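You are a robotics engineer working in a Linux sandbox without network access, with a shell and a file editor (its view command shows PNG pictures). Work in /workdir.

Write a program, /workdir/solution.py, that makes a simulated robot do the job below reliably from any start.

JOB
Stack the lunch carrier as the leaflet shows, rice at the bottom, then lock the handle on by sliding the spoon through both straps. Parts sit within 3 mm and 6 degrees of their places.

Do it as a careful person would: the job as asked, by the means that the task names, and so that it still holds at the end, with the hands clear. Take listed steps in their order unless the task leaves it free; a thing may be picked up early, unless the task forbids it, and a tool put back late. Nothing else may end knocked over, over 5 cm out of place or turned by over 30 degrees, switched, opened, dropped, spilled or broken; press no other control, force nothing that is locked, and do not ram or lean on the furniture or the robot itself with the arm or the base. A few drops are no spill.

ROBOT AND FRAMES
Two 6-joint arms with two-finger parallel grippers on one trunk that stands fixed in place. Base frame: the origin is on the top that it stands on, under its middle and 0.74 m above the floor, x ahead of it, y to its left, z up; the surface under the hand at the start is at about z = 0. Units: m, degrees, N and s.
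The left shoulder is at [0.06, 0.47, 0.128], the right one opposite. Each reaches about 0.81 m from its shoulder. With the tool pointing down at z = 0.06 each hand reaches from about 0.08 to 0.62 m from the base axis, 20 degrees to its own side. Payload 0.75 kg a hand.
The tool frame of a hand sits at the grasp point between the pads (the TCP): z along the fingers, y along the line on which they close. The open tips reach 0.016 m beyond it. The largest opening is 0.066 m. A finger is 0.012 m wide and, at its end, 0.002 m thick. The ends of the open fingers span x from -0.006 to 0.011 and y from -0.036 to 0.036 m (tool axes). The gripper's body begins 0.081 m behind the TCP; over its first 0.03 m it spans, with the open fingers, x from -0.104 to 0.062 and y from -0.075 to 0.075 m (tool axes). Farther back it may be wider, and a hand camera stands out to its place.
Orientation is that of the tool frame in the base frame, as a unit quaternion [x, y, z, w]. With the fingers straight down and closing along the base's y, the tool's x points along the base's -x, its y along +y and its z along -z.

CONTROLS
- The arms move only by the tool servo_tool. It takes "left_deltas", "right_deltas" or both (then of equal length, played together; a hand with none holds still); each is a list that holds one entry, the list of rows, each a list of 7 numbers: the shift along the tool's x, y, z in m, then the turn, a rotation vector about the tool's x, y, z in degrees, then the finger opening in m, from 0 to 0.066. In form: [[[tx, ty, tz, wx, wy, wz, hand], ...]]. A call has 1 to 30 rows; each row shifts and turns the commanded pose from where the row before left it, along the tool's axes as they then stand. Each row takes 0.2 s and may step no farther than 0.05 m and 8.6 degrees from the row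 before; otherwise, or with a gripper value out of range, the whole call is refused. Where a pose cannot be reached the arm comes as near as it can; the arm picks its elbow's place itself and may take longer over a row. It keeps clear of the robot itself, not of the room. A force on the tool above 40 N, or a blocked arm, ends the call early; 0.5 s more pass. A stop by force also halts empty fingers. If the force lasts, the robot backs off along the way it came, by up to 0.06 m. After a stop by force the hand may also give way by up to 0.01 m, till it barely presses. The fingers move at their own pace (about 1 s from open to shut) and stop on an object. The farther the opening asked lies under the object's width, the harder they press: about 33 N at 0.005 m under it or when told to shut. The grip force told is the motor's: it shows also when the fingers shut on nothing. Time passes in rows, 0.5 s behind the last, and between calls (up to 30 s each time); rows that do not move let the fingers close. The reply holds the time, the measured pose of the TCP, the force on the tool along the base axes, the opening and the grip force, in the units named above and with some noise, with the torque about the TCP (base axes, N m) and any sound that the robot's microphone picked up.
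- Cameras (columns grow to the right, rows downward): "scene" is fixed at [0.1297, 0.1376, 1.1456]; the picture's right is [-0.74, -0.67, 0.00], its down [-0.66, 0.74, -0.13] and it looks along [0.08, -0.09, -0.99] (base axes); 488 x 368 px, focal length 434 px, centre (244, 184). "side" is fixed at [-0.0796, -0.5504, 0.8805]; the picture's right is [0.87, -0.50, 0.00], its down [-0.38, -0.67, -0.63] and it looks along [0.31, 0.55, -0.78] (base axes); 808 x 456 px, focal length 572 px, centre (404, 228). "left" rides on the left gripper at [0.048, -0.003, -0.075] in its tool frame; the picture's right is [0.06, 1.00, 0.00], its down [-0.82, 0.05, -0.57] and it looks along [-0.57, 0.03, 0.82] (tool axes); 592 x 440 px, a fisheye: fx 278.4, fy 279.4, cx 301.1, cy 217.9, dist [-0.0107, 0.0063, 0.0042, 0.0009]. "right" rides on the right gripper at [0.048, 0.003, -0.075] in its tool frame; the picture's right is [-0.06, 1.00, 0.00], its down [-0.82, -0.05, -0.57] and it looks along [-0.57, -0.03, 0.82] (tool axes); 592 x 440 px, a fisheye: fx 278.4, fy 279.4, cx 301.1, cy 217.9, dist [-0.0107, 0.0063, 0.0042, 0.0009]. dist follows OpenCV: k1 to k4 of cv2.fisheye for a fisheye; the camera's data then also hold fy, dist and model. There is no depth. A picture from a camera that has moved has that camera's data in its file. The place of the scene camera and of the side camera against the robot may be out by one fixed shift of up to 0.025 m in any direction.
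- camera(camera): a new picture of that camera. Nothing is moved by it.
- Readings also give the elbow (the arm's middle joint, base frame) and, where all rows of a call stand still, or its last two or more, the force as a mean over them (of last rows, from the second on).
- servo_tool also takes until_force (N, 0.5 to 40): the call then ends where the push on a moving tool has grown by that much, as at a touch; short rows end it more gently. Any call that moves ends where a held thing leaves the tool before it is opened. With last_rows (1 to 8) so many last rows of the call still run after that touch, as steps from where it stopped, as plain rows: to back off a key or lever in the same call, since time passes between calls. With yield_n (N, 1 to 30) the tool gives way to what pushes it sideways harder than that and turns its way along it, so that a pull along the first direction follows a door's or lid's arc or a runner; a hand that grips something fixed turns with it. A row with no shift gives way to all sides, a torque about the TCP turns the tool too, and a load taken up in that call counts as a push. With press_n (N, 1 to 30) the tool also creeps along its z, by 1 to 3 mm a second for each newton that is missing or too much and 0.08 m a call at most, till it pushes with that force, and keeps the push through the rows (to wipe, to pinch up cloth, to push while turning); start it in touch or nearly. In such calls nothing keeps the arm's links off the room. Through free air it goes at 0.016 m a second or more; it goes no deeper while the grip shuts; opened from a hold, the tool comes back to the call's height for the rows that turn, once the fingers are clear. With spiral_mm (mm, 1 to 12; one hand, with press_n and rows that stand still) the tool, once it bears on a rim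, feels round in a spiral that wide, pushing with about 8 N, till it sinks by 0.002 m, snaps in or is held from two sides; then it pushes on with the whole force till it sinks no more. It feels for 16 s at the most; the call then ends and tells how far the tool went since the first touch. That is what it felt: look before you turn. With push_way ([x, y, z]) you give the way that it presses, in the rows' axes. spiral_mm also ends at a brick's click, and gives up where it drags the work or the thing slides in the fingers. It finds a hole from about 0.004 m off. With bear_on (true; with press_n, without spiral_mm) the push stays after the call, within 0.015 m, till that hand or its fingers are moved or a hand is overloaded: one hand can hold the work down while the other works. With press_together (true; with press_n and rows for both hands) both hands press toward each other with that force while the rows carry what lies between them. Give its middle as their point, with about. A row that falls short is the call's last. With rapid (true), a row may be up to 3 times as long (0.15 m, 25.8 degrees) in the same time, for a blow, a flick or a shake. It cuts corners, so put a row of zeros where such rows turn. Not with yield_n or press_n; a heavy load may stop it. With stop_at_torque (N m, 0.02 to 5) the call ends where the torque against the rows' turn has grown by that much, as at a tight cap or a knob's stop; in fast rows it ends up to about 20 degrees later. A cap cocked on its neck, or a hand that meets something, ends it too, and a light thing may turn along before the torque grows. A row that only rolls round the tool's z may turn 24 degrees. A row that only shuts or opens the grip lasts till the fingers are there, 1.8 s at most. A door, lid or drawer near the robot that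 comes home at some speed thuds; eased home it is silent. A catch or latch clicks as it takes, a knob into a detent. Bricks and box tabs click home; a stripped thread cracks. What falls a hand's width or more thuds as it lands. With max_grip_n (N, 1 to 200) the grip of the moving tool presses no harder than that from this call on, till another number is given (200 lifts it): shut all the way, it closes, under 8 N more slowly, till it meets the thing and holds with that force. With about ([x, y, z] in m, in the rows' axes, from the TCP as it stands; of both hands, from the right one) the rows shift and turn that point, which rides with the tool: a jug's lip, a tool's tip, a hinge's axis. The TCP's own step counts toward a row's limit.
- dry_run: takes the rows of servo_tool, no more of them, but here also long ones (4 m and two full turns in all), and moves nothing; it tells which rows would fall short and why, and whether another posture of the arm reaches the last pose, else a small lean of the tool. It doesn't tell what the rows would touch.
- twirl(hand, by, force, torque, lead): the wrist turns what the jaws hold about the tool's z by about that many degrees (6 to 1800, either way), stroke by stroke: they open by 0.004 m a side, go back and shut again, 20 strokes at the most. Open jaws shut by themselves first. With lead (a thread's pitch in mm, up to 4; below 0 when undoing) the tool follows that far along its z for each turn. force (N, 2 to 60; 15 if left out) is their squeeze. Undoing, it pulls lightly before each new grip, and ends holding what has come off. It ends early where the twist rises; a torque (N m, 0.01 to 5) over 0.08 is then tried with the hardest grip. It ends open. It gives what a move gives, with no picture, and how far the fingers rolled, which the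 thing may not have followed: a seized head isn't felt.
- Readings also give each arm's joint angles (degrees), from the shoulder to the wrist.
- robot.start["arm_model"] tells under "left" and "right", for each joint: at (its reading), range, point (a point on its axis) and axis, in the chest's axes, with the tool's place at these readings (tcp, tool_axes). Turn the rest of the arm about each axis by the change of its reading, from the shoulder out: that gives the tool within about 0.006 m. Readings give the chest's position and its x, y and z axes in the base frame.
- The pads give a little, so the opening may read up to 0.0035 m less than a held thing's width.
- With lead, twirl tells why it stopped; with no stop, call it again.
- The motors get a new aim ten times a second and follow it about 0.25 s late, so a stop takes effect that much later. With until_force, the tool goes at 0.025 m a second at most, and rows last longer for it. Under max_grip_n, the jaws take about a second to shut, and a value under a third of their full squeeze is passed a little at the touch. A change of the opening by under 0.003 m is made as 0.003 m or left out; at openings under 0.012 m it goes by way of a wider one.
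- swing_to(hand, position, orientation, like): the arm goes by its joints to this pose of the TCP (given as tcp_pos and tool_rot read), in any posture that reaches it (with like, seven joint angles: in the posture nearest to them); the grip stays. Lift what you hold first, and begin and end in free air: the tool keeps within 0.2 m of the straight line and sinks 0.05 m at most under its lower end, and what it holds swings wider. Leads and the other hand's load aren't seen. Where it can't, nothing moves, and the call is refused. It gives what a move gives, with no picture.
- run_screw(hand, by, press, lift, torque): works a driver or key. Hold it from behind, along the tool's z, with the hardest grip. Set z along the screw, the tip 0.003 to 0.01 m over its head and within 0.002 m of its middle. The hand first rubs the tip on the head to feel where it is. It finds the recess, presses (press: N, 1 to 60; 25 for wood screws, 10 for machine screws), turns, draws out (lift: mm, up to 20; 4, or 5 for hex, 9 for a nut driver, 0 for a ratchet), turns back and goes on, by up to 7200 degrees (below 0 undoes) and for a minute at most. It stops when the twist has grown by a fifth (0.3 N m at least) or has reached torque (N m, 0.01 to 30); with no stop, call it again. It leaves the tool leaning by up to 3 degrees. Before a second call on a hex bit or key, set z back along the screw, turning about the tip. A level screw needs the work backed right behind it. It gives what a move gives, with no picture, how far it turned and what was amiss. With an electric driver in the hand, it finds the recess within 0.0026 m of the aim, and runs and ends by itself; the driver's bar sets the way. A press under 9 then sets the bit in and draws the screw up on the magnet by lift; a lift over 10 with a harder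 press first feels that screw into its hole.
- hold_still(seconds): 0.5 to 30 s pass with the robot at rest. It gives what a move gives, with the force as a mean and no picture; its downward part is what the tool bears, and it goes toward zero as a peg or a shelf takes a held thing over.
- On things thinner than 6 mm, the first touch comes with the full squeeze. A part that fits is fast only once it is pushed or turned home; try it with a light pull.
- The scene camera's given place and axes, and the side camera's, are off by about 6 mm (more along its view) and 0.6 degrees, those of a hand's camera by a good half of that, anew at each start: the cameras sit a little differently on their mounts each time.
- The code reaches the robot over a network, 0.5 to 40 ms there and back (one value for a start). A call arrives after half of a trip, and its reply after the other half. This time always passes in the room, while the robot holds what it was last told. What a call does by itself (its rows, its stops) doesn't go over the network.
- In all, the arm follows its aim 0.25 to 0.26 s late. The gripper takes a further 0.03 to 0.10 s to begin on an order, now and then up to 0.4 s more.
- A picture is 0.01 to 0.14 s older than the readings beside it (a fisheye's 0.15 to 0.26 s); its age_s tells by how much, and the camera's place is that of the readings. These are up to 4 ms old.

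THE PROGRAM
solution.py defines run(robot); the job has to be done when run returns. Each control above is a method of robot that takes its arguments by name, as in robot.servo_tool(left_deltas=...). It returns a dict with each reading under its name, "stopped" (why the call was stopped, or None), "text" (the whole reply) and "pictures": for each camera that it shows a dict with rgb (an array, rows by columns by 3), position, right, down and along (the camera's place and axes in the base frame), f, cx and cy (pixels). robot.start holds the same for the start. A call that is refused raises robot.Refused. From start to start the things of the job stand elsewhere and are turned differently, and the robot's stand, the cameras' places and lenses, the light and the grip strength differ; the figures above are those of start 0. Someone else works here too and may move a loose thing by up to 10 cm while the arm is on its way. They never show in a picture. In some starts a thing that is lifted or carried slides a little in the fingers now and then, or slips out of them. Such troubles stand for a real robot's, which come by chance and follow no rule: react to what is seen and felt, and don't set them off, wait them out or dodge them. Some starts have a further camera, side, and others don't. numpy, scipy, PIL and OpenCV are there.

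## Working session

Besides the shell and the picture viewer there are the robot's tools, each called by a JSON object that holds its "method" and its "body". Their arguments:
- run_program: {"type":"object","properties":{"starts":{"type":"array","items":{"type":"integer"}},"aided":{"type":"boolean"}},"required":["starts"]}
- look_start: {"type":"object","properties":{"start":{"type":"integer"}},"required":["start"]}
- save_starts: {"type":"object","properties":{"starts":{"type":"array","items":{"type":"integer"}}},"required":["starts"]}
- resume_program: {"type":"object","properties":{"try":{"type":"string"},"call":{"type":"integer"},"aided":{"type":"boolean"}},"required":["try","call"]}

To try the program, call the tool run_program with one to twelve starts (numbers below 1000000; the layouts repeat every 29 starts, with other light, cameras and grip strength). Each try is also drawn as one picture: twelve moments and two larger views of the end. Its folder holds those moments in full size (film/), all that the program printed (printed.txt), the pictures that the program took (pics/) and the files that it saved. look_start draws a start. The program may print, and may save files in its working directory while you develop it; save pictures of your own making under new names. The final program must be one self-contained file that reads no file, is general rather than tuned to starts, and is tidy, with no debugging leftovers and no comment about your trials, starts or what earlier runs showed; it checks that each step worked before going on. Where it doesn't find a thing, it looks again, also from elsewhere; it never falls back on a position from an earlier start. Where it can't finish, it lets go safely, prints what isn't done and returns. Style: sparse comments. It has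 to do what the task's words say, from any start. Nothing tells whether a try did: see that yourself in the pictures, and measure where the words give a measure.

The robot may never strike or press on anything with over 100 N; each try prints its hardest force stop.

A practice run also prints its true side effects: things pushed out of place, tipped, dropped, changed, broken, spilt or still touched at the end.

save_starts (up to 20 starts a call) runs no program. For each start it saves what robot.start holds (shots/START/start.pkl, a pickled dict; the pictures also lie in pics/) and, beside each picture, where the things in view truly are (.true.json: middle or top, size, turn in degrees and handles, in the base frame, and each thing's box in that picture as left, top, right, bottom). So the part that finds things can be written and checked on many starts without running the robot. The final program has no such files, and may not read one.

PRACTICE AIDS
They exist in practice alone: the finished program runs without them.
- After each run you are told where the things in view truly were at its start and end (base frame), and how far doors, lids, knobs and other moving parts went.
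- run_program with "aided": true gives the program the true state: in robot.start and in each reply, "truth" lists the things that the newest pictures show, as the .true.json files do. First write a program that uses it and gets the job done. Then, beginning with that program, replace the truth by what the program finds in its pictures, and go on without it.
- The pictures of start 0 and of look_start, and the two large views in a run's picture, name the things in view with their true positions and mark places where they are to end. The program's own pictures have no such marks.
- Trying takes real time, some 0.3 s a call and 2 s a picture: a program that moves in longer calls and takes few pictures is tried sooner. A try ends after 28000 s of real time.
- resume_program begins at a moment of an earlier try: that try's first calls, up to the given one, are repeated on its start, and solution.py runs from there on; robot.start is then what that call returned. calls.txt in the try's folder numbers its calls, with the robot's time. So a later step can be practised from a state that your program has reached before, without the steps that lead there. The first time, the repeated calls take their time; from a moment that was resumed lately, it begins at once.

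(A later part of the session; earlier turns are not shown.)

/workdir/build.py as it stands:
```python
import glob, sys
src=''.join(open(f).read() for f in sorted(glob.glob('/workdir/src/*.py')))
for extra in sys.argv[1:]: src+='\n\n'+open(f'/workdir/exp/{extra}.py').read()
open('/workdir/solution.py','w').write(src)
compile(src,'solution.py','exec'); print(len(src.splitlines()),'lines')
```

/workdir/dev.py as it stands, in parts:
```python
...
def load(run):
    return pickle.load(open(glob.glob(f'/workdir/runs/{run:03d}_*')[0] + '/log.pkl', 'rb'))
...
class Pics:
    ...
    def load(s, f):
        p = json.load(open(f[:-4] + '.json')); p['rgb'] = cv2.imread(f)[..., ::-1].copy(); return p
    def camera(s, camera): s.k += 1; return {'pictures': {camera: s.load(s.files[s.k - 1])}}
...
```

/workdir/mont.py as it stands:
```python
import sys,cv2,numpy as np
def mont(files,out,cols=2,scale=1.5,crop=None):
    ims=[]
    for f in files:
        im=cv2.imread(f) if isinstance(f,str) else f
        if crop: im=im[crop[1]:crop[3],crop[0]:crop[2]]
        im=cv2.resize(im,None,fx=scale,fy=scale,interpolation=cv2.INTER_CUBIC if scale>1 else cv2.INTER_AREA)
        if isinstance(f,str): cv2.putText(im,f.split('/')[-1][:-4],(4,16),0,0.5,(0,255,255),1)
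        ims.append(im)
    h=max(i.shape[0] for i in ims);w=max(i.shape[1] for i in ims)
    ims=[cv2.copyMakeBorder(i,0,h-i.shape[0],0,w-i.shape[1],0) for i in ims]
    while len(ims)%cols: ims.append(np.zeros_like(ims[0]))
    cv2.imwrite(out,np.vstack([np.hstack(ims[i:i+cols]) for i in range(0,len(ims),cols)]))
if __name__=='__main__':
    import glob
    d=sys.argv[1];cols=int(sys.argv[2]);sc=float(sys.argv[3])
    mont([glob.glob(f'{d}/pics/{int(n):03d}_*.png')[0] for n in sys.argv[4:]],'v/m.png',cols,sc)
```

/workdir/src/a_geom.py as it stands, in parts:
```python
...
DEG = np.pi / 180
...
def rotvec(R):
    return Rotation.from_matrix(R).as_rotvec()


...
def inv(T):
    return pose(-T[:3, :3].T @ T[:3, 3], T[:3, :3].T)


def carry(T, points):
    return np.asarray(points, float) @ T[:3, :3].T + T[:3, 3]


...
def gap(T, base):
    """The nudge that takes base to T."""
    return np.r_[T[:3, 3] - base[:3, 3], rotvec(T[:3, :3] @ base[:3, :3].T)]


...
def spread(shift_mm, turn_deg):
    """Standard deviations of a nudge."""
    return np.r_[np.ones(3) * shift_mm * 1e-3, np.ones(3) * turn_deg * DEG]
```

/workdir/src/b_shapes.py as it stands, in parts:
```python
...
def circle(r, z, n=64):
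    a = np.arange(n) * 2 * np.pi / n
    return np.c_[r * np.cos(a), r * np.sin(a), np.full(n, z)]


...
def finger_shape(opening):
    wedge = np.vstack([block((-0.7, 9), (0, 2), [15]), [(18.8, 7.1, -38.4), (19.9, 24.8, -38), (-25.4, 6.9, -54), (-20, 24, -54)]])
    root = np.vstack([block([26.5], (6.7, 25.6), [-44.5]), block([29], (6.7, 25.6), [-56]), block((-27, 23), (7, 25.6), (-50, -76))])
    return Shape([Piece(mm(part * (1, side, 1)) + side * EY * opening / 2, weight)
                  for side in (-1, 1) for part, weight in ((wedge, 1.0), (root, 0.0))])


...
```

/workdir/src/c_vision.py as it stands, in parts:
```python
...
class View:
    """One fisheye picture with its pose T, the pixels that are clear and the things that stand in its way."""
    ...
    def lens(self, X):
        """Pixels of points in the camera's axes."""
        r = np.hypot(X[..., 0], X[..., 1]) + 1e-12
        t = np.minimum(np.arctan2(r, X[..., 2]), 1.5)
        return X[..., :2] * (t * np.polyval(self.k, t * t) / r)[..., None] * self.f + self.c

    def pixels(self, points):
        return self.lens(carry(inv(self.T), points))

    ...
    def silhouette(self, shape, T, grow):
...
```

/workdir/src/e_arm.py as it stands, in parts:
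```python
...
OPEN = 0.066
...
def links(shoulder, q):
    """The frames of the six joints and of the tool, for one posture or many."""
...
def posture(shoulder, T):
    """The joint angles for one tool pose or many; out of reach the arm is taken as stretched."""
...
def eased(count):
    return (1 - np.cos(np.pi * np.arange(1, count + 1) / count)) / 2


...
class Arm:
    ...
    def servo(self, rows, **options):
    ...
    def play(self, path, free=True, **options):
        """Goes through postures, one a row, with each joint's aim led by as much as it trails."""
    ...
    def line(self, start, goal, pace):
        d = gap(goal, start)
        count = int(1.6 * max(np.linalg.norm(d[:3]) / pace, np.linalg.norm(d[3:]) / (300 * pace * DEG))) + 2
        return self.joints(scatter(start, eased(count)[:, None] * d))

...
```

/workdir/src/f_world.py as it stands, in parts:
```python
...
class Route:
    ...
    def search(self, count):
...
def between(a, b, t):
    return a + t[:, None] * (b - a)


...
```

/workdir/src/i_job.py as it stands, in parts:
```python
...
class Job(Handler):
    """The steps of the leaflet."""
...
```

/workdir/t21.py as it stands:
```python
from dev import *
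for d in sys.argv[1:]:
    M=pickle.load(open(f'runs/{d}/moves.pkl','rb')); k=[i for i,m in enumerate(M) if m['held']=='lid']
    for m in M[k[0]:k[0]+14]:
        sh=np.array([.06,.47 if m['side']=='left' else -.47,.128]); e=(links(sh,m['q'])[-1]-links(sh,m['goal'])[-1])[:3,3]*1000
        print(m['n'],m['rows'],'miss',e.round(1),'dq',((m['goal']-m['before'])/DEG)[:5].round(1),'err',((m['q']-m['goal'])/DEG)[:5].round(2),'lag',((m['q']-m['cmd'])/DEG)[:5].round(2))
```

View /workdir/runs/010_start22/film.png

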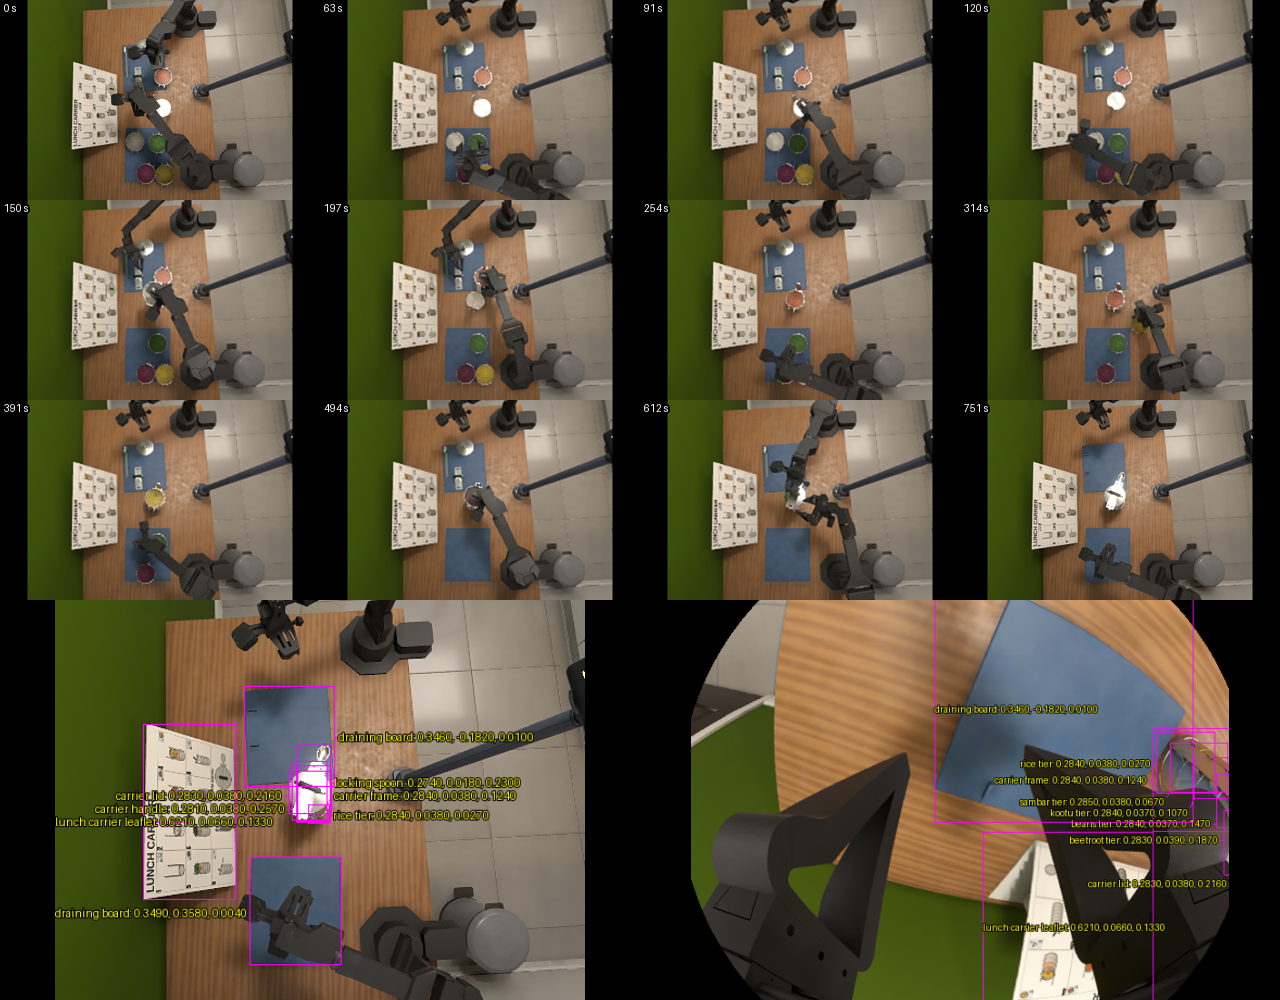

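```bash
cd /workdir && python - <<'E'
import pickle
M=pickle.load(open('runs/010_start22/moves.pkl','rb'))
print(M[60]['text'])
E
grep -v "^  File\|^    " runs/010_start16/log.txt | tail -14 | cut -c1-200;  grep -v "^  File\|^    " runs/010_start6/log.txt | tail -14 | cut -c1-200; grep -n "kootu" runs/010_start22/log.txt | sed -n 5,20p | cut -c1-160
```

```text
time_s: 235.9
left_tcp_pos: [0.2342, 0.057, 0.099]
left_tool_rot: [-0.555, 0.825, -0.065, -0.079]
left_wrist_force: [0.2, 0.7, 10.7]
left_ft_torque: [0.33, 0.17, -0.03]
left_opening: 0.0034
left_finger_force: 33.0
left_joint angles: [63.6, 15.4, 0.0, 95.4, 9.1, 60.7, 127.5]
left_elbow: [0.121, 0.347, 0.401]
right_tcp_pos: [0.3482, -0.0694, 0.1907]
right_tool_rot: [-0.153, 0.845, 0.508, -0.067]
right_wrist_force: [-3.5, -1.2, -0.1]
right_ft_torque: [-0.05, -0.09, -0.09]
right_opening: 0.066
right_finger_force: 0.0
right_joint angles: [34.3, 15.5, 0.0, 97.3, 68.0, 65.6, -16.5]
right_elbow: [0.1731, -0.3929, 0.4009]
left joints allow a turn about the tool's z of: [300.0, -40.0]
chest position: [0.0001, -0.0001, 0.128]
chest axes: [[1.0, 0.0, 0.0001], [0.0, 1.0, 0.0], [-0.0001, 0.0, 1.0]]
  l#258 kootu s0.58 e108 u0 d0.3/0.1
  l#258 beans s0.60 e337 u2 d0.6/0.6
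[258 430s] REL beans est [-0.4,0.0,146.9] y-0.1 t0.6 true [-0.7,-1.2,147.0] y0 t1 frame t0 err[-1.0,2.0]
  r#261 beans s0.56 e212 u1 d1.0/0.5
[261 436s] REL beans est [0.7,0.3,145.9] y-0.4 t0.3 true [0.0,0.0,147.0] y0 t0 frame t0 err[-1.0,2.0]
[261 436s] take beetroot left q [   7.   13.  106.   -1.   71. -134.]
  l#265 beetroot s0.65 e326 u8 d3.9/0.6
  l#268 beetroot s0.63 e357 u1 d0.5/0.3
[274 457s] gripped 0.0034
[275 459s] STOP stopped in row 7 (left hand): the held thing left the tool; the commanded pose is now the measured one
[275 459s] Traceback (most recent call last):
<run_path>.Trouble: the left arm stopped in row 7 (left hand): the held thing left the tool; the commanded pose is now the measured one

[275 459s] end real 607 cpu 85
  l#91 frame s0.53 e77 u2 d1.0/0.3
  l#91 rice s0.71 e319 u2 d0.7/0.4
[91 178s] REL rice est [-0.9,-1.6,28.0] y-0.1 t1.1 true [-0.9,-0.4,28.0] y0 t1 frame t0 err[-1.0,0.0]
  r#94 rice s0.56 e183 u2 d1.9/0.4
[94 183s] REL rice est [0.1,-1.2,25.2] y-0.3 t0.2 true [-0.9,-0.4,27.0] y0 t0 frame t0 err[-1.0,0.0]
[96 191s] take sambar right q [  67.   19.   99.    1.   64. -120.]
  r#99 sambar s0.76 e341 u5 d2.9/0.8
  r#102 sambar s0.76 e371 u6 d1.5/0.6
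[108 214s] gripped 0.0032
[109 216s] STOP stopped in row 7 (right hand): the held thing left the tool; the commanded pose is now the measured one
[109 216s] Traceback (most recent call last):
<run_path>.Trouble: the right arm stopped in row 7 (right hand): the held thing left the tool; the commanded pose is now the measured one

[109 216s] end real 283 cpu 51
12:  r#20 kootu s0.00 e0 u0 d0.0/0.0
17:  r#20 kootu s0.00 e0 u0 d0.0/0.0
21:  r#20 kootu s0.00 e0 u0 d0.0/0.0
25:  r#20 kootu s0.00 e0 u0 d0.0/0.0
35:  l#20 kootu s0.60 e142 u0 d0.6/1.6
36:  l#20 kootu s0.68 e193 u1 d1.6/0.2
37:  l#20 kootu s0.55 e162 u0 d0.5/0.2
38:  l#20 kootu s0.63 e187 u0 d0.4/0.3
39:  r#20 kootu s0.00 e0 u0 d0.0/0.0
40:  r#20 kootu s0.00 e0 u0 d0.0/0.0
41:  r#20 kootu s0.00 e0 u0 d0.0/0.0
42:  r#20 kootu s0.00 e0 u0 d0.0/0.0
211:[130 254s] take kootu left q [   1.  -10.  136.    9.   58. -130.]
212:  l#133 kootu s0.75 e347 u4 d2.3/0.6
213:  l#136 kootu s0.71 e395 u2 d0.6/0.5
215:  l#143 kootu s0.69 e366 u0 d1.7/1.9
```

```bash
cd /workdir && export OMP_NUM_THREADS=1 OPENBLAS_NUM_THREADS=1 && ls runs/*/moves.pkl && python t21.py 010_start22 && python - <<'E'
from dev import *
M=pickle.load(open('runs/010_start22/moves.pkl','rb')); k=[i for i,m in enumerate(M) if m['held']=='beetroot']
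for m in M[k[0]:k[0]+22]:
    sh=np.array([.06,.47 if m['side']=='left' else -.47,.128]); e=(links(sh,m['q'])[-1]-links(sh,m['goal'])[-1])[:3,3]*1000
    print(m['n'],m['rows'],'miss',e.round(1),'dq',((m['goal']-m['before'])/DEG)[:5].round(2),'err',((m['q']-m['goal'])/DEG)[:5].round(2),'lag',((m['q']-m['cmd'])/DEG)[:5].round(2))
E
```

```text
runs/010_start13/moves.pkl
runs/010_start16/moves.pkl
runs/010_start22/moves.pkl
runs/010_start6/moves.pkl
303 8 miss [-3.   0.5 -2.2] dq [-0.  -7.2 -3.8 -5.8  8.6] err [ 0.13  0.31  0.15 -0.04  0.45] lag [ 0.04  0.93  0.3   0.67 -0.01]
305 13 miss [-0.7 -0.1  1.9] dq [-39.4  -9.7   8.3  18.5 -43.3] err [-0.21  0.04 -0.48  0.12  0.64] lag [-0.06  0.49 -0.41  0.09  0.55]
310 76 miss [ 3.3  0.7 -2.4] dq [ 61.8  28.  -77.9 -53.   25.1] err [-0.    0.54 -0.27 -0.9   0.01] lag [ 0.02  1.47 -0.42 -0.2   0.49]
313 2 miss [ 1.9 -0.8  0.5] dq [ 0.1 -0.7  0.   1.1 -0.2] err [-0.09 -0.12  0.21 -0.37 -0.23] lag [ 0.09  1.35 -0.21 -0.57  0.27]
314 2 miss [-0.5 -0.3 -0.1] dq [ 0.1  0.1 -0.2  0.4  0.2] err [-0.09 -0.08  0.06  0.39  0.05] lag [-0.01 -0.29  0.36 -0.18  0.04]
315 2 miss [ 2.  -0.7  0.3] dq [ 0.1  0.1 -0.1 -0.4 -0. ] err [-0.06 -0.05  0.14 -0.48 -0.14] lag [-0.07 -0.35  0.5   0.19  0.13]
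316 2 miss [0.2 0.6 0.5] dq [ 0.1  0.1 -0.1  0.5  0.1] err [-0.13  0.17 -0.42  0.39  0.16] lag [-0.2  -0.18  0.08  0.21  0.2 ]
319 10 miss [ 0.3 -0.8  0.2] dq [ 0.  -1.8 10.8 -0.8 -8.6] err [-0.02 -0.11  0.14 -0.09  0.03] lag [-0.14  1.21 -0.08  0.07  0.16]
322 8 miss [ 0.  -0.1  3.8] dq [-0.  -0.1  2.5 -0.  -2.3] err [ 0.04 -0.32 -0.07 -0.17 -0.09] lag [-0.09  0.87 -0.15 -0.11  0.06]
326 6 miss [ 0.3  0.7 -0.9] dq [ 1.2 -2.4 -1.7 -0.1  4.2] err [ 0.01  0.19 -0.12 -0.05 -0.  ] lag [-0.19  1.4  -0.04  0.01  0.2 ]
330 32 miss [ 0.7 -0.5  1.5] dq [-40.2  -7.4  35.8  47.8 -16.6] err [-0.13 -0.14 -0.06  0.07  0.08] lag [-0.11 -0.3  -0.14  0.28  0.23]
333 8 miss [ 0.3 -0.4  1.5] dq [ 3.   5.8  1.   2.1 -7.5] err [-0.12 -0.12 -0.11  0.06  0.29] lag [-0.3  -0.42 -0.25  0.34  0.52]
335 2 miss [ 1.   0.3 -0.3] dq [ 0.5  0.6  0.4  0.3 -1.3] err [-0.13  0.24 -0.27  0.19  0.19] lag [-0.44 -0.19 -0.52  0.53  0.71]
336 5 miss [-1.4  0.6 -0.3] dq [ 1.5  3.  -0.1  1.  -3.2] err [ 0.27 -0.07  0.12 -0.33 -0.15] lag [-0.17 -0.26  0.05  0.2   0.56]
256 8 miss [-1.6  0.1 -3.7] dq [-0.   -5.69 -5.44 -0.03 11.13] err [-0.08  0.37  0.41  0.18 -0.27] lag [ 0.37  1.25  0.99 -1.   -0.56]
259 46 miss [-1.8  0.1 -2.8] dq [-71.64  33.41 -82.49   0.17  47.71] err [-0.68 -0.15  0.81  1.12 -0.24] lag [ 0.01  1.1   0.43 -0.01 -0.1 ]
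262 2 miss [-4.8 -0.3  1.6] dq [ 0.7  0.1 -0.7 -1.1  0.1] err [-0.58 -0.12 -0.16 -0.02  0.41] lag [-0.23 -0.12  0.83  0.3  -0.15]
263 2 miss [-0.5  0.1  0.8] dq [ 0.58  0.11  0.17  0.02 -0.42] err [-0.01 -0.21  0.16 -0.11 -0.17] lag [-0.23 -0.33  0.59  0.21 -0.26]
264 2 miss [0.4 0.3 0.2] dq [ 0.    0.2  -0.15  0.11  0.17] err [ 0.12 -0.11  0.13 -0.13 -0.12] lag [-0.11 -0.44  0.95 -0.14 -0.27]
265 2 miss [0.9 0.5 0.2] dq [-0.12  0.11 -0.13  0.13  0.12] err [ 0.09 -0.19  0.26  0.12 -0.25] lag [ 0.1  -0.63  1.21 -0.02 -0.52]
268 2 miss [ 0.  -0.6 -0.6] dq [-0.08  0.14 -0.2  -0.17  0.12] err [-0.07  0.14 -0.09  0.09 -0.01] lag [ 0.03 -0.49  1.12  0.38 -0.53]
269 2 miss [-0.7  1.2  1.4] dq [ 0.07 -0.14  0.09 -0.09  0.01] err [ 0.16 -0.   -0.28 -0.44  0.49] lag [-0.07  1.09  0.27 -0.06 -0.03]
270 2 miss [0.  1.3 0.1] dq [-0.16  0.    0.28  0.45 -0.49] err [ 0.09 -0.18  0.27 -0.06  0.05] lag [ 0.12  0.91  0.55 -0.08 -0.21]
271 2 miss [ 0.4  0.2 -0.9] dq [-0.09  0.18 -0.27  0.06 -0.05] err [ 0.13 -0.1   0.35 -0.16 -0.24] lag [ 0.25 -0.59  1.47 -0.24 -0.45]
274 17 miss [-1.3  0.1  1.4] dq [-0.08 -2.64  9.92  0.03 -7.38] err [-0.25  0.13 -0.49  0.24  0.55] lag [-0.01  1.21  0.06  0.13  0.1 ]
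277 2 miss [-0.5  0.1 -1.1] dq [ 0.2  -0.13  0.41 -0.17 -0.54] err [-0.01 -0.12  0.4  -0.08 -0.24] lag [-0.08  1.09  0.46 -0.14 -0.14]
278 2 miss [ 0.6 -0.2 -0.7] dq [ 0.01  0.12 -0.39  0.08  0.24] err [-0.04  0.23 -0.22  0.25  0.19] lag [-0.12 -0.36  1.03  0.01 -0.34]
279 2 miss [ 0.1 -0.1  0. ] dq [ 0.04 -0.23  0.22 -0.25 -0.19] err [-0.05  0.1  -0.15  0.14  0.13] lag [-0.13  1.19  0.3  -0.   -0.02]
280 2 miss [-0.3 -0.2  0.4] dq [ 0.05 -0.1   0.15 -0.14 -0.13] err [-0.   -0.02 -0.05 -0.08 -0.  ] lag [-0.14  1.17  0.25 -0.08 -0.02]
283 12 miss [ 0.  -0.   0.3] dq [ -0.03  -1.99  12.79   0.05 -10.79] err [ 0.02  0.21 -0.36 -0.05  0.4 ] lag [-0.1   1.36 -0.11 -0.03  0.38]
286 9 miss [0.5 0.3 2.8] dq [-0.03 -0.4   3.45 -0.08 -3.3 ] err [-0.   -0.3  -0.1   0.17 -0.02] lag [-0.11  1.06 -0.2   0.07  0.37]
290 6 miss [1.1 0.2 1.7] dq [-0.05  0.41 -6.73  0.    6.32] err [ 0.17 -0.17 -0.06 -0.08 -0.13] lag [ 0.15 -0.53  0.97 -0.07 -0.47]
292 21 miss [0.  1.2 4. ] dq [ 41.73 -26.22  37.17  -0.4   -8.96] err [ 0.61 -0.92  0.17 -0.61 -0.48] lag [ 0.47  0.44  0.07 -0.71 -0.09]
293 17 miss [1.4 3.2 0.6] dq [-21.26   3.59  24.73  32.43 -24.65] err [ 0.04  0.35 -0.17  1.11  0.02] lag [-0.14  0.07 -0.2   0.85  0.55]
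296 8 miss [0.3 0.6 1.8] dq [  4.98   4.85   4.41   3.94 -10.62] err [ 0.14 -0.32 -0.05 -0.06  0.01] lag [-0.16 -0.25 -0.25  0.64  0.55]
298 2 miss [ 0.7  0.2 -0.4] dq [ 0.2   1.31 -0.11  0.54 -0.47] err [-0.07  0.09  0.08  0.37 -0.25] lag [-0.23 -0.16  0.32  1.02  0.31]
```

```bash
cd /workdir && export OMP_NUM_THREADS=1 OPENBLAS_NUM_THREADS=1 && cat > t23.py <<'E'
from dev import *
D=[]
for d in glob.glob('runs/*/moves.pkl'):
    M=pickle.load(open(d,'rb'))
    for side in('left','right'):
        w=np.zeros(6); prev=None
        for m in M:
            if m['side']!=side: continue
            w0=w; w=np.where(m['way']!=0,m['way'],w); m['w']=w; m['w0']=w0; m['prev']=prev; m['run']=d+side; prev=m; D.append(m)
if __name__=='__main__':
    S=[m for m in D if m['prev'] and m['rows']<=2 and m['prev']['held']==m['held']]
    print(len(D),len(S))
    # joints whose command did not change: how much did they move, against the command steps of the others
    for j in range(6):
        R=[m for m in S if m['way'][j]==0]
        X=np.array([np.r_[(m['cmd']-m['prev']['cmd'])/DEG,(m['before']-m['prev']['cmd'])[j]/DEG,1] for m in R]); y=np.array([(m['q']-m['before'])[j]/DEG for m in R])
        k=[i for i in range(8) if i!=j]; c=np.linalg.lstsq(X[:,k],y,rcond=None)[0]; cc=np.zeros(8); cc[k]=c
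        print(j,len(R),'cmdstep',np.abs(X[:,j]).max().round(2),'sd',y.std().round(2),'->',(y-X[:,k]@c).std().round(2),cc.round(2))
    print('drift between calls',np.std([(m['before']-m['prev']['q'])/DEG for m in D if m['prev'] and m['prev']['held']==m['held']],0).round(3))
    for j in range(6):
        R=[m for m in S if m['way'][j]!=0]
        X=np.array([np.r_[m['w']-m['w0'],1] for m in R]); y=np.array([((m['q']-m['cmd'])-(m['prev']['q']-m['prev']['cmd']))[j]/DEG for m in R])
        c=np.linalg.lstsq(X,y,rcond=None)[0]; print(j,len(R),'sd',y.std().round(2),'->',(y-X@c).std().round(2),c.round(2))
E
python t23.py
```

```text
726 378
0 79 cmdstep 0.0 sd 0.09 -> 0.07 [ 0.   -0.01 -0.    0.1   0.    0.03 -0.24 -0.02]
1 47 cmdstep 0.0 sd 0.15 -> 0.13 [-0.03  0.    0.    0.04 -0.01  0.   -0.11  0.01]
2 33 cmdstep 0.0 sd 0.32 -> 0.25 [ 0.06  0.04  0.   -0.13  0.23  0.01 -0.28  0.04]
3 65 cmdstep 0.0 sd 0.13 -> 0.12 [-0.12  0.03  0.04  0.    0.02 -0.   -0.08  0.  ]
4 35 cmdstep 0.0 sd 0.23 -> 0.19 [-0.19 -0.09 -0.1  -0.27  0.    0.11 -0.18 -0.05]
5 49 cmdstep 0.0 sd 0.2 -> 0.18 [-0.16 -0.01  0.04 -0.17  0.1   0.   -0.3  -0.02]
drift between calls [0.03  0.062 0.092 0.065 0.08  0.063]
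0 299 sd 0.19 -> 0.12 [-0.1  -0.01 -0.01  0.01 -0.    0.01  0.01]
1 331 sd 0.86 -> 0.23 [-0.02 -0.63 -0.    0.   -0.    0.01  0.01]
2 345 sd 0.49 -> 0.27 [ 0.   -0.01 -0.29  0.    0.01 -0.01 -0.  ]
3 313 sd 0.23 -> 0.21 [-0.01 -0.   -0.01 -0.08  0.   -0.01  0.01]
4 343 sd 0.3 -> 0.26 [-0.02  0.   -0.   -0.01 -0.1   0.01 -0.02]
5 329 sd 0.27 -> 0.24 [ 0.01  0.01  0.   -0.   -0.02 -0.1   0.01]
```

```bash
cd /workdir && cat > exp/hyst.py <<'E'
import pickle
def run(robot):
    job = Job(robot); arm = job.right; arm.asked = OPEN; L = []
    for goal in (np.array([30, 25, 50, 0, 90, 0]), np.array([20, 10, 100, 10, 60, 30])):
        goal = goal * DEG
        arm.play(between(arm.q, goal, eased(20)))
        c = posture(arm.shoulder, arm.command)
        for j, steps in ((1, [.3] * 4 + [-.3] * 9 + [.3] * 9 + [-1.7, 1.7, -1.7, 1.7]), (2, [.15] * 4 + [-.15] * 9 + [.15] * 9 + [-.8, .8]), (4, [.1] * 4 + [-.1] * 8 + [.1] * 8), (0, [.1] * 3 + [-.1] * 6 + [.1] * 6)):
            for s in steps + [0]:
                c[j] += s * DEG
                aim = links(arm.shoulder, c)[-1]; step = inv(arm.command) @ aim; arm.command = aim
                arm.servo([[*map(float, step[:3, 3]), *map(float, rotvec(step[:3, :3]) / DEG), OPEN], [0.0] * 6 + [OPEN]])
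                L.append((j, s, c.copy(), arm.q.copy()))
    pickle.dump(L, open('hyst.pkl', 'wb'))
E
python build.py hyst
```

```text
1487 lines
```

{"method": "run_program", "body": {"starts": [0], "aided": true}}

```text
start 0: the program ran to its end; ended at 178 s after 180 calls; force stops 0; side effects: none; picture: runs/011_start0/film.png
truly, at the start (base frame, m): carrier frame middle [0.329, 0.071, 0.124], turned 164.0 degrees; rice tier middle [0.426, 0.239, 0.031], turned 81.0 degrees; sambar tier middle [0.259, -0.103, 0.031], turned -88.0 degrees; kootu tier middle [0.222, 0.424, 0.031], turned -69.0 degrees; beans tier middle [0.23, 0.256, 0.031], turned -76.0 degrees; beetroot tier middle [0.488, 0.444, 0.03], turned -153.0 degrees; carrier lid middle [0.235, -0.318, 0.02], turned 113.0 degrees; carrier handle middle [0.372, -0.109, 0.037], turned -88.0 degrees; locking spoon middle [0.444, -0.214, 0.019], turned -88.0 degrees; lunch carrier leaflet middle [0.641, 0.128, 0.133], turned -91.0 degrees; draining board middle [0.347, 0.343, 0.004], turned -90.0 degrees; draining board middle [0.334, -0.18, 0.01], turned -88.0 degrees
truly, at the end (base frame, m): carrier frame middle [0.329, 0.071, 0.124], turned 164.0 degrees; rice tier middle [0.426, 0.239, 0.031], turned 81.0 degrees; sambar tier middle [0.259, -0.103, 0.031], turned -88.0 degrees; kootu tier middle [0.222, 0.424, 0.031], turned -69.0 degrees; beans tier middle [0.23, 0.256, 0.031], turned -76.0 degrees; beetroot tier middle [0.488, 0.444, 0.03], turned -153.0 degrees; carrier lid middle [0.235, -0.318, 0.02], turned 113.0 degrees; carrier handle middle [0.372, -0.109, 0.037], turned -88.0 degrees; locking spoon middle [0.444, -0.214, 0.019], turned -88.0 degrees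; draining board middle [0.334, -0.18, 0.01], turned -88.0 degrees; lunch carrier leaflet middle [0.641, 0.128, 0.133], turned -91.0 degrees; draining board middle [0.347, 0.343, 0.004], turned -90.0 degrees
```

```bash
cd /workdir && cat > t24.py <<'E'
import pickle, numpy as np, cv2
L=pickle.load(open('runs/011_start0/hyst.pkl','rb')); D=np.pi/180
c=np.array([l[2] for l in L])/D; q=np.array([l[3] for l in L])/D; n=len(L)//2
im=np.full((900,1400,3),255,np.uint8)
for h in (0,1):
    C,Q=c[h*n:(h+1)*n],q[h*n:(h+1)*n]
    for j in range(6):
        y0=75+150*j; cv2.line(im,(h*700,y0),(h*700+700,y0),(200,200,200))
        for arr,col in((C,(0,0,255)),(Q,(255,0,0))):
            p=np.c_[h*700+10+np.arange(n)*7.6,y0-45*(arr[:,j]-C[:,j].mean())].astype(np.int32); cv2.polylines(im,[p],False,col,1,cv2.LINE_AA)
            for a in p: cv2.circle(im,tuple(map(int,a)),2,col,-1)
cv2.imwrite('v/m.png',im)
E
python t24.py
```

```text
(no output)
```

View /workdir/v/m.png

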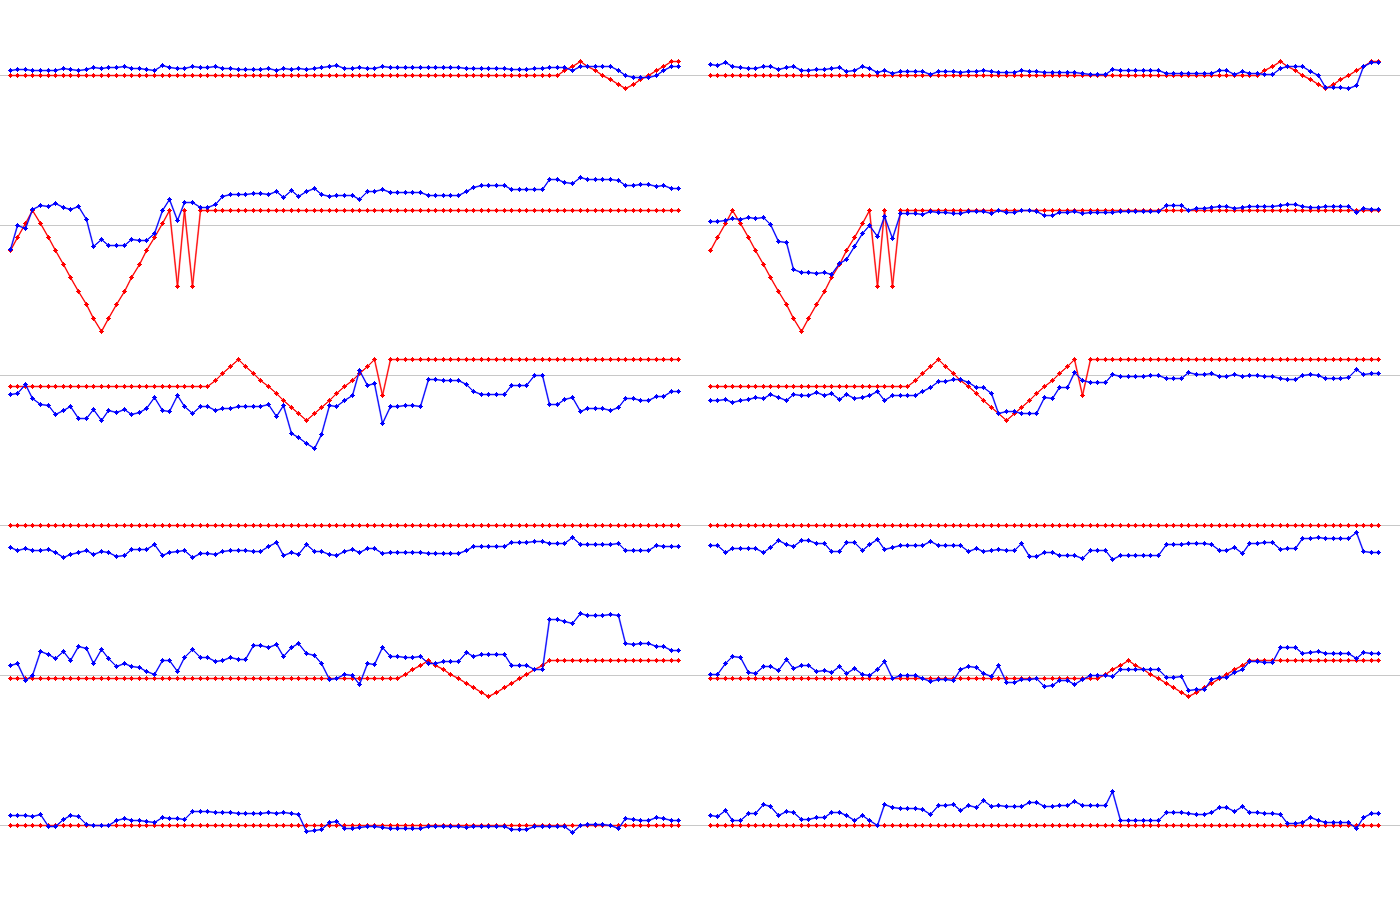

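```bash
cd /workdir && export OMP_NUM_THREADS=1 OPENBLAS_NUM_THREADS=1 && cat > t25.py <<'E'
from t23 import *
import re
for m in D:
    a=np.array(eval(re.search(m['side']+r'_joint angles: (.*)',m['text']).group(1)))[[0,1,3,4,5,6]]; m['a']=a
for run in sorted({m['run'] for m in D}):
    R=[m for m in D if m['run']==run]; A=np.array([m['a'] for m in R]); Q=np.array([m['q'] for m in R])/DEG
    out=[]
    for j in range(6):
        c=np.polyfit(A[:,j],Q[:,j],1); out.append(f'{c[0]:.3f}/{c[1]:.2f}/{(Q[:,j]-np.polyval(c,A[:,j])).std():.2f}')
    print(run[5:16],run[-5:],len(R),*out)
S=[m for m in D if m['prev'] and m['rows']<=2 and m['prev']['held']==m['held']]
for j in range(6):
    R=[m for m in S if m['way'][j]==0]
    print(j,'still joint: sd by pose',np.std([(m['q']-m['prev']['q'])[j]/DEG for m in R]).round(2),'by angles',np.std([(m['a']-m['prev']['a'])[j] for m in R]).round(2))
s=pickle.load(open('runs/010_start22/start.pkl','rb')); print(s['left_joint angles'],s['left_tcp_pos'],s['left_tool_rot'],s['left_elbow']); print(s['arm_model']['left'])
E
python t25.py
```

```text
010_start13 lleft 163 -1.001/0.02/0.04 1.000/-0.10/0.05 1.000/0.09/0.08 -1.002/0.02/0.07 1.001/-0.06/0.09 -1.000/-0.07/0.07
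010_start13 right 118 1.000/0.01/0.04 1.001/-0.11/0.06 1.000/0.09/0.10 0.999/-0.01/0.07 1.000/-0.02/0.10 1.000/0.08/0.07
010_start16 lleft 135 -1.000/-0.02/0.04 1.000/-0.06/0.06 0.999/0.17/0.07 -0.999/0.02/0.07 1.000/-0.02/0.07 -1.000/-0.06/0.07
010_start16 right 8 1.001/-0.05/0.04 0.998/-0.14/0.05 0.998/0.39/0.05 1.000/-0.01/0.05 1.001/-0.16/0.06 0.999/0.03/0.05
010_start22 lleft 142 -1.000/0.02/0.04 0.999/-0.10/0.05 0.999/0.22/0.07 -0.998/0.02/0.06 1.000/-0.02/0.08 -1.000/-0.03/0.06
010_start22 right 104 1.000/0.03/0.04 1.000/-0.09/0.05 1.001/0.05/0.08 0.999/-0.00/0.06 1.000/-0.09/0.08 1.000/0.07/0.06
010_start6/ lleft 42 -1.000/0.02/0.03 1.000/-0.09/0.06 1.000/0.11/0.07 -0.998/0.01/0.07 0.999/0.10/0.09 -1.000/-0.03/0.06
010_start6/ right 14 0.999/0.06/0.04 1.002/-0.08/0.04 1.000/0.02/0.03 0.998/0.04/0.09 0.999/0.09/0.06 1.000/0.04/0.08
0 still joint: sd by pose 0.09 by angles 0.1
1 still joint: sd by pose 0.15 by angles 0.15
2 still joint: sd by pose 0.29 by angles 0.25
3 still joint: sd by pose 0.13 by angles 0.14
4 still joint: sd by pose 0.23 by angles 0.2
5 still joint: sd by pose 0.22 by angles 0.21
[54.3, 33.0, 0.0, 35.1, 0.0, 112.9, 54.0] [0.3448, 0.0734, 0.2595] [0.003, 1.0, 0.007, -0.005] [0.1841, 0.2969, 0.3471]
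{'at': [54.31, 33.0, 0.0, 35.06, 0.02, 112.93, 53.96], 'range': [[-175.0, 175.0], [-104.0, 70.0], [0.0, 0.0], [2.0, 178.0], [-175.0, 175.0], [-105.0, 126.0], [-175.0, 175.0]], 'point': [[0.06, 0.47, -0.048], [0.06, 0.47, 0.0], [0.06, 0.47, 0.0], [0.1845, 0.2967, 0.2192], [0.2927, 0.1461, 0.294], [0.3468, 0.0707, 0.3313], [0.3457, 0.0722, 0.2266]], 'axis': [[0.0, 0.0, -1.0], [0.8122, 0.5834, 0.0], [0.0, 0.0, 0.0], [0.8122, 0.5834, 0.0], [-0.5411, 0.7534, -0.3737], [0.8123, 0.5833, -0.0003], [0.0103, -0.0138, 0.9999]], 'slides': [False, False, False, False, False, False, False], 'tcp': [0.3448, 0.0735, 0.1316], 'tool_axes': [[-0.9999, 0.0055, 0.0096], [0.0056, 0.9999, 0.0137], [-0.0095, 0.0138, -0.9999]]}
```

```bash
cd /workdir && cat > exp/hyst.py <<'E'
import pickle
def run(robot):
    job = Job(robot); arm = job.right; arm.asked = OPEN; L = []
    goal = np.array([30, 25, 50, 0, 90, 0]) * DEG
    arm.play(between(arm.q, goal, eased(20)))
    c = posture(arm.shoulder, arm.command)
    for j, steps in ((1, [.3] * 3 + [-.3] * 9 + [1.7, .3, -1.7]), (2, [.15] * 4 + [-.15] * 7 + [.8]), (4, [.1] * 4 + [-.1] * 8 + [.1] * 8), (0, [.1] * 3 + [-.1] * 6)):
        for s in steps + [0]:
            c[j] += s * DEG
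            aim = links(arm.shoulder, c)[-1]; step = inv(arm.command) @ aim; arm.command = aim
            arm.servo([[*map(float, step[:3, 3]), *map(float, rotvec(step[:3, :3]) / DEG), OPEN], [0.0] * 6 + [OPEN]])
            p = robot.camera(camera='right')['pictures']['right']
            L.append((j, s, c.copy(), arm.q.copy(), dict(p)))
    pickle.dump((L, arm.mount, arm.shoulder), open('hyst.pkl', 'wb'))
E
python build.py hyst
```

```text
1487 lines
```

{"method": "run_program", "body": {"starts": [0], "aided": true}}

```text
start 0: the program ran to its end; ended at 64 s after 121 calls; force stops 0; side effects: none; picture: runs/012_start0/film.png
truly, at the start (base frame, m): carrier frame middle [0.329, 0.071, 0.124], turned 164.0 degrees; rice tier middle [0.426, 0.239, 0.031], turned 81.0 degrees; sambar tier middle [0.259, -0.103, 0.031], turned -88.0 degrees; kootu tier middle [0.222, 0.424, 0.031], turned -69.0 degrees; beans tier middle [0.23, 0.256, 0.031], turned -76.0 degrees; beetroot tier middle [0.488, 0.444, 0.03], turned -153.0 degrees; carrier lid middle [0.235, -0.318, 0.02], turned 113.0 degrees; carrier handle middle [0.372, -0.109, 0.037], turned -88.0 degrees; locking spoon middle [0.444, -0.214, 0.019], turned -88.0 degrees; lunch carrier leaflet middle [0.641, 0.128, 0.133], turned -91.0 degrees; draining board middle [0.347, 0.343, 0.004], turned -90.0 degrees; draining board middle [0.334, -0.18, 0.01], turned -88.0 degrees
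truly, at the end (base frame, m): carrier frame middle [0.329, 0.071, 0.124], turned 164.0 degrees; rice tier middle [0.426, 0.239, 0.031], turned 81.0 degrees; sambar tier middle [0.259, -0.103, 0.031], turned -88.0 degrees; kootu tier middle [0.222, 0.424, 0.031], turned -69.0 degrees; beans tier middle [0.23, 0.256, 0.031], turned -76.0 degrees; beetroot tier middle [0.488, 0.444, 0.03], turned -153.0 degrees; carrier lid middle [0.235, -0.318, 0.02], turned 113.0 degrees; carrier handle middle [0.372, -0.109, 0.037], turned -88.0 degrees; locking spoon middle [0.444, -0.214, 0.019], turned -88.0 degrees; draining board middle [0.334, -0.18, 0.01], turned -88.0 degrees; lunch carrier leaflet middle [0.641, 0.128, 0.133], turned -91.0 degrees; draining board middle [0.347, 0.343, 0.004], turned -90.0 degrees
```

```bash
cd /workdir && export OMP_NUM_THREADS=1 OPENBLAS_NUM_THREADS=1 && cat > t26.py <<'E'
from dev import *
L,mount,sh=pickle.load(open('runs/012_start0/hyst.pkl','rb'))
V=[View(l[4]) for l in L]; G=[cv2.cvtColor(v.image.clip(0,255).astype(np.uint8),cv2.COLOR_RGB2GRAY) for v in V]
v=V[0]; m=v.clear.copy(); m[v.silhouette(finger_shape(OPEN),v.T@inv(mount),14)]=0
p0=cv2.goodFeaturesToTrack(G[0],300,.01,8,mask=cv2.erode(m,np.ones((21,21))))
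K=np.array([[v.f[0],0,v.c[0]],[0,v.f[1],v.c[1]],[0,0,1]]); u=cv2.fisheye.undistortPoints(p0.astype(np.float64),K,np.array(L[0][4]['dist']))[:,0]
ray=np.c_[u,np.ones(len(u))]@v.T[:3,:3].T; X=v.T[:3,3]+ray*((.01-v.T[2,3])/ray[:,2])[:,None]
ok=(ray[:,2]<0)&(X[:,0]>.05)&(X[:,0]<.52)&(np.abs(X[:,1])<.6); p0,X=p0[ok],X[ok]; print(len(X))
Q=[]
for l,w,g in zip(L,V,G):
    p,st,_=cv2.calcOpticalFlowPyrLK(G[0],g,p0,None,winSize=(17,17))
    def res(d):
        T=links(sh,posture(sh,v.T@inv(mount))+d*DEG)[-1]@mount; return np.r_[(v.lens(carry(inv(T),X))-p[:,0]).ravel(),d*.05]
    Q.append(least_squares(res,np.zeros(6),loss='cauchy',f_scale=.3).x+posture(sh,v.T@inv(mount))/DEG)
Q=np.array(Q); C=np.array([l[2] for l in L])/DEG; R=np.array([l[3] for l in L])/DEG; P=np.array([posture(sh,w.T@inv(mount)) for w in V])/DEG
im=np.full((900,1000,3),255,np.uint8)
for j in range(6):
    y0=75+150*j
    for arr,col in((C,(0,0,255)),(R,(255,0,0)),(P,(255,200,0)),(Q,(0,150,0))):
        p=np.c_[10+np.arange(len(C))*16,y0-45*(arr[:,j]-C[:,j].mean())].astype(np.int32); cv2.polylines(im,[p],False,col,1,cv2.LINE_AA)
        for a in p: cv2.circle(im,tuple(map(int,a)),2,col,-1)
cv2.imwrite('v/m.png',im)
E=np.array([gap(links(sh,a*DEG)[-1],links(sh,b*DEG)[-1]) for a,b in zip(P,Q)]); print('reading - seen sd',(E.std(0)/spread(1,1)).round(2),'step sd',(np.diff(E,axis=0).std(0)/spread(1,1)).round(2))
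E
python t26.py
```

```text
40
reading - seen sd [5.44 3.23 4.72 0.44 1.05 0.24] step sd [7.54 4.62 6.59 0.59 1.45 0.32]
```

View /workdir/v/m.png

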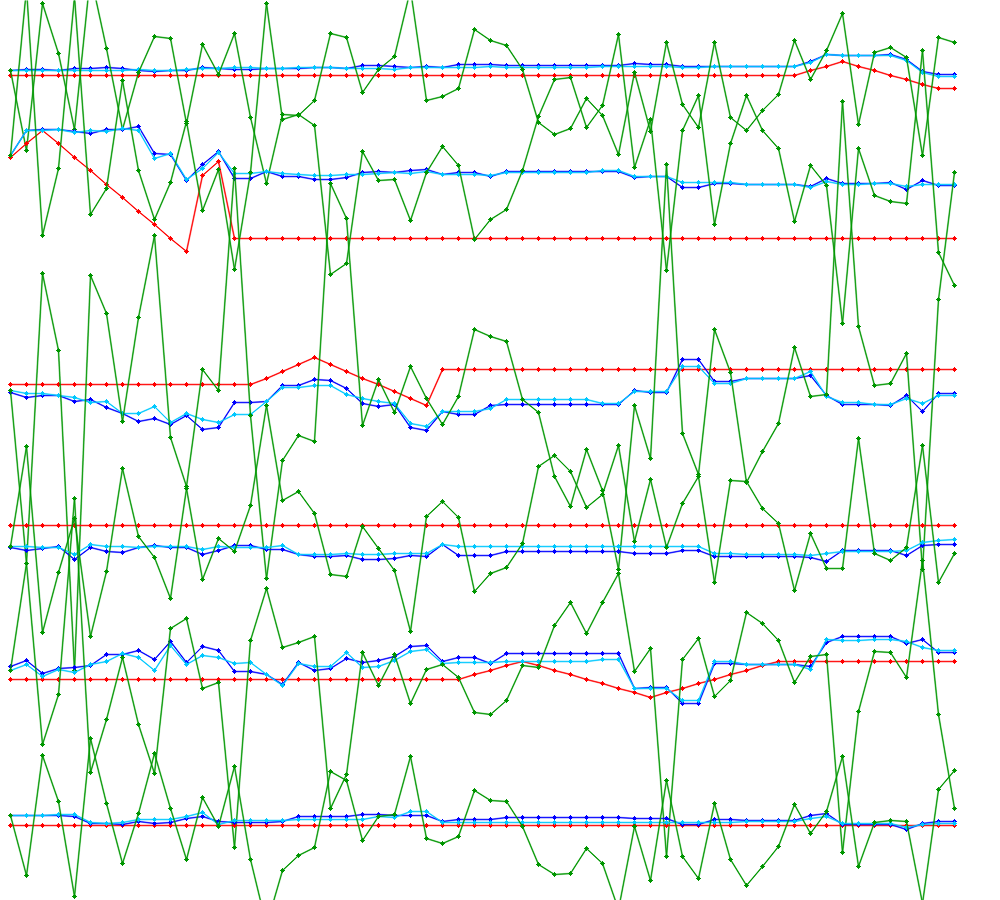

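```bash
cd /workdir && export OMP_NUM_THREADS=1 OPENBLAS_NUM_THREADS=1 && cat > t26.py <<'E'
from dev import *
L,mount,sh=pickle.load(open('runs/012_start0/hyst.pkl','rb'))
V=[View(l[4]) for l in L]; G=[cv2.cvtColor(v.image.clip(0,255).astype(np.uint8),cv2.COLOR_RGB2GRAY) for v in V]
v=V[0]; m=v.clear.copy(); m[v.silhouette(finger_shape(OPEN),v.T@inv(mount),14)]=0
p0=cv2.goodFeaturesToTrack(G[0],150,.01,8,mask=cv2.erode(m,np.ones((21,21))))
K=np.array([[v.f[0],0,v.c[0]],[0,v.f[1],v.c[1]],[0,0,1]]); u=cv2.fisheye.undistortPoints(p0.astype(np.float64),K,np.array(L[0][4]['dist']))[:,0]
ray=np.c_[u,np.ones(len(u))]@v.T[:3,:3].T; X=v.T[:3,3]+ray*((.01-v.T[2,3])/ray[:,2])[:,None]
ok=(ray[:,2]<0)&(X[:,0]>.05)&(X[:,0]<.52)&(np.abs(X[:,1])<.6); p0,X=p0[ok],X[ok]
A=np.array([cv2.calcOpticalFlowPyrLK(G[0],g,p0,None,winSize=(21,21))[0][:,0]-p0[:,0] for g in G]); B=np.array([w.pixels(X)-p0[:,0] for w in V])
good=np.argsort(np.abs(np.diff(A-np.median(A,1)[:,None],axis=0)).mean((0,2)))[:15]; A,B=A[:,good].mean(1),B[:,good].mean(1)
im=np.full((500,1000,3),255,np.uint8)
for j in range(2):
    for arr,col in((B,(255,0,0)),(A,(0,150,0))):
        p=np.c_[10+np.arange(len(A))*16,100+220*j-25*(arr[:,j]-arr[:,j].mean())].astype(np.int32); cv2.polylines(im,[p],False,col,1,cv2.LINE_AA)
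        for a in p: cv2.circle(im,tuple(map(int,a)),2,col,-1)
cv2.imwrite('v/m.png',im); print(np.diff(A,axis=0).std(0),np.diff(B,axis=0).std(0),np.diff(A-B,axis=0).std(0))
E
python t26.py
```

```text
[0.6293 1.1249] [0.5992 1.2114] [0.4255 0.4565]
```

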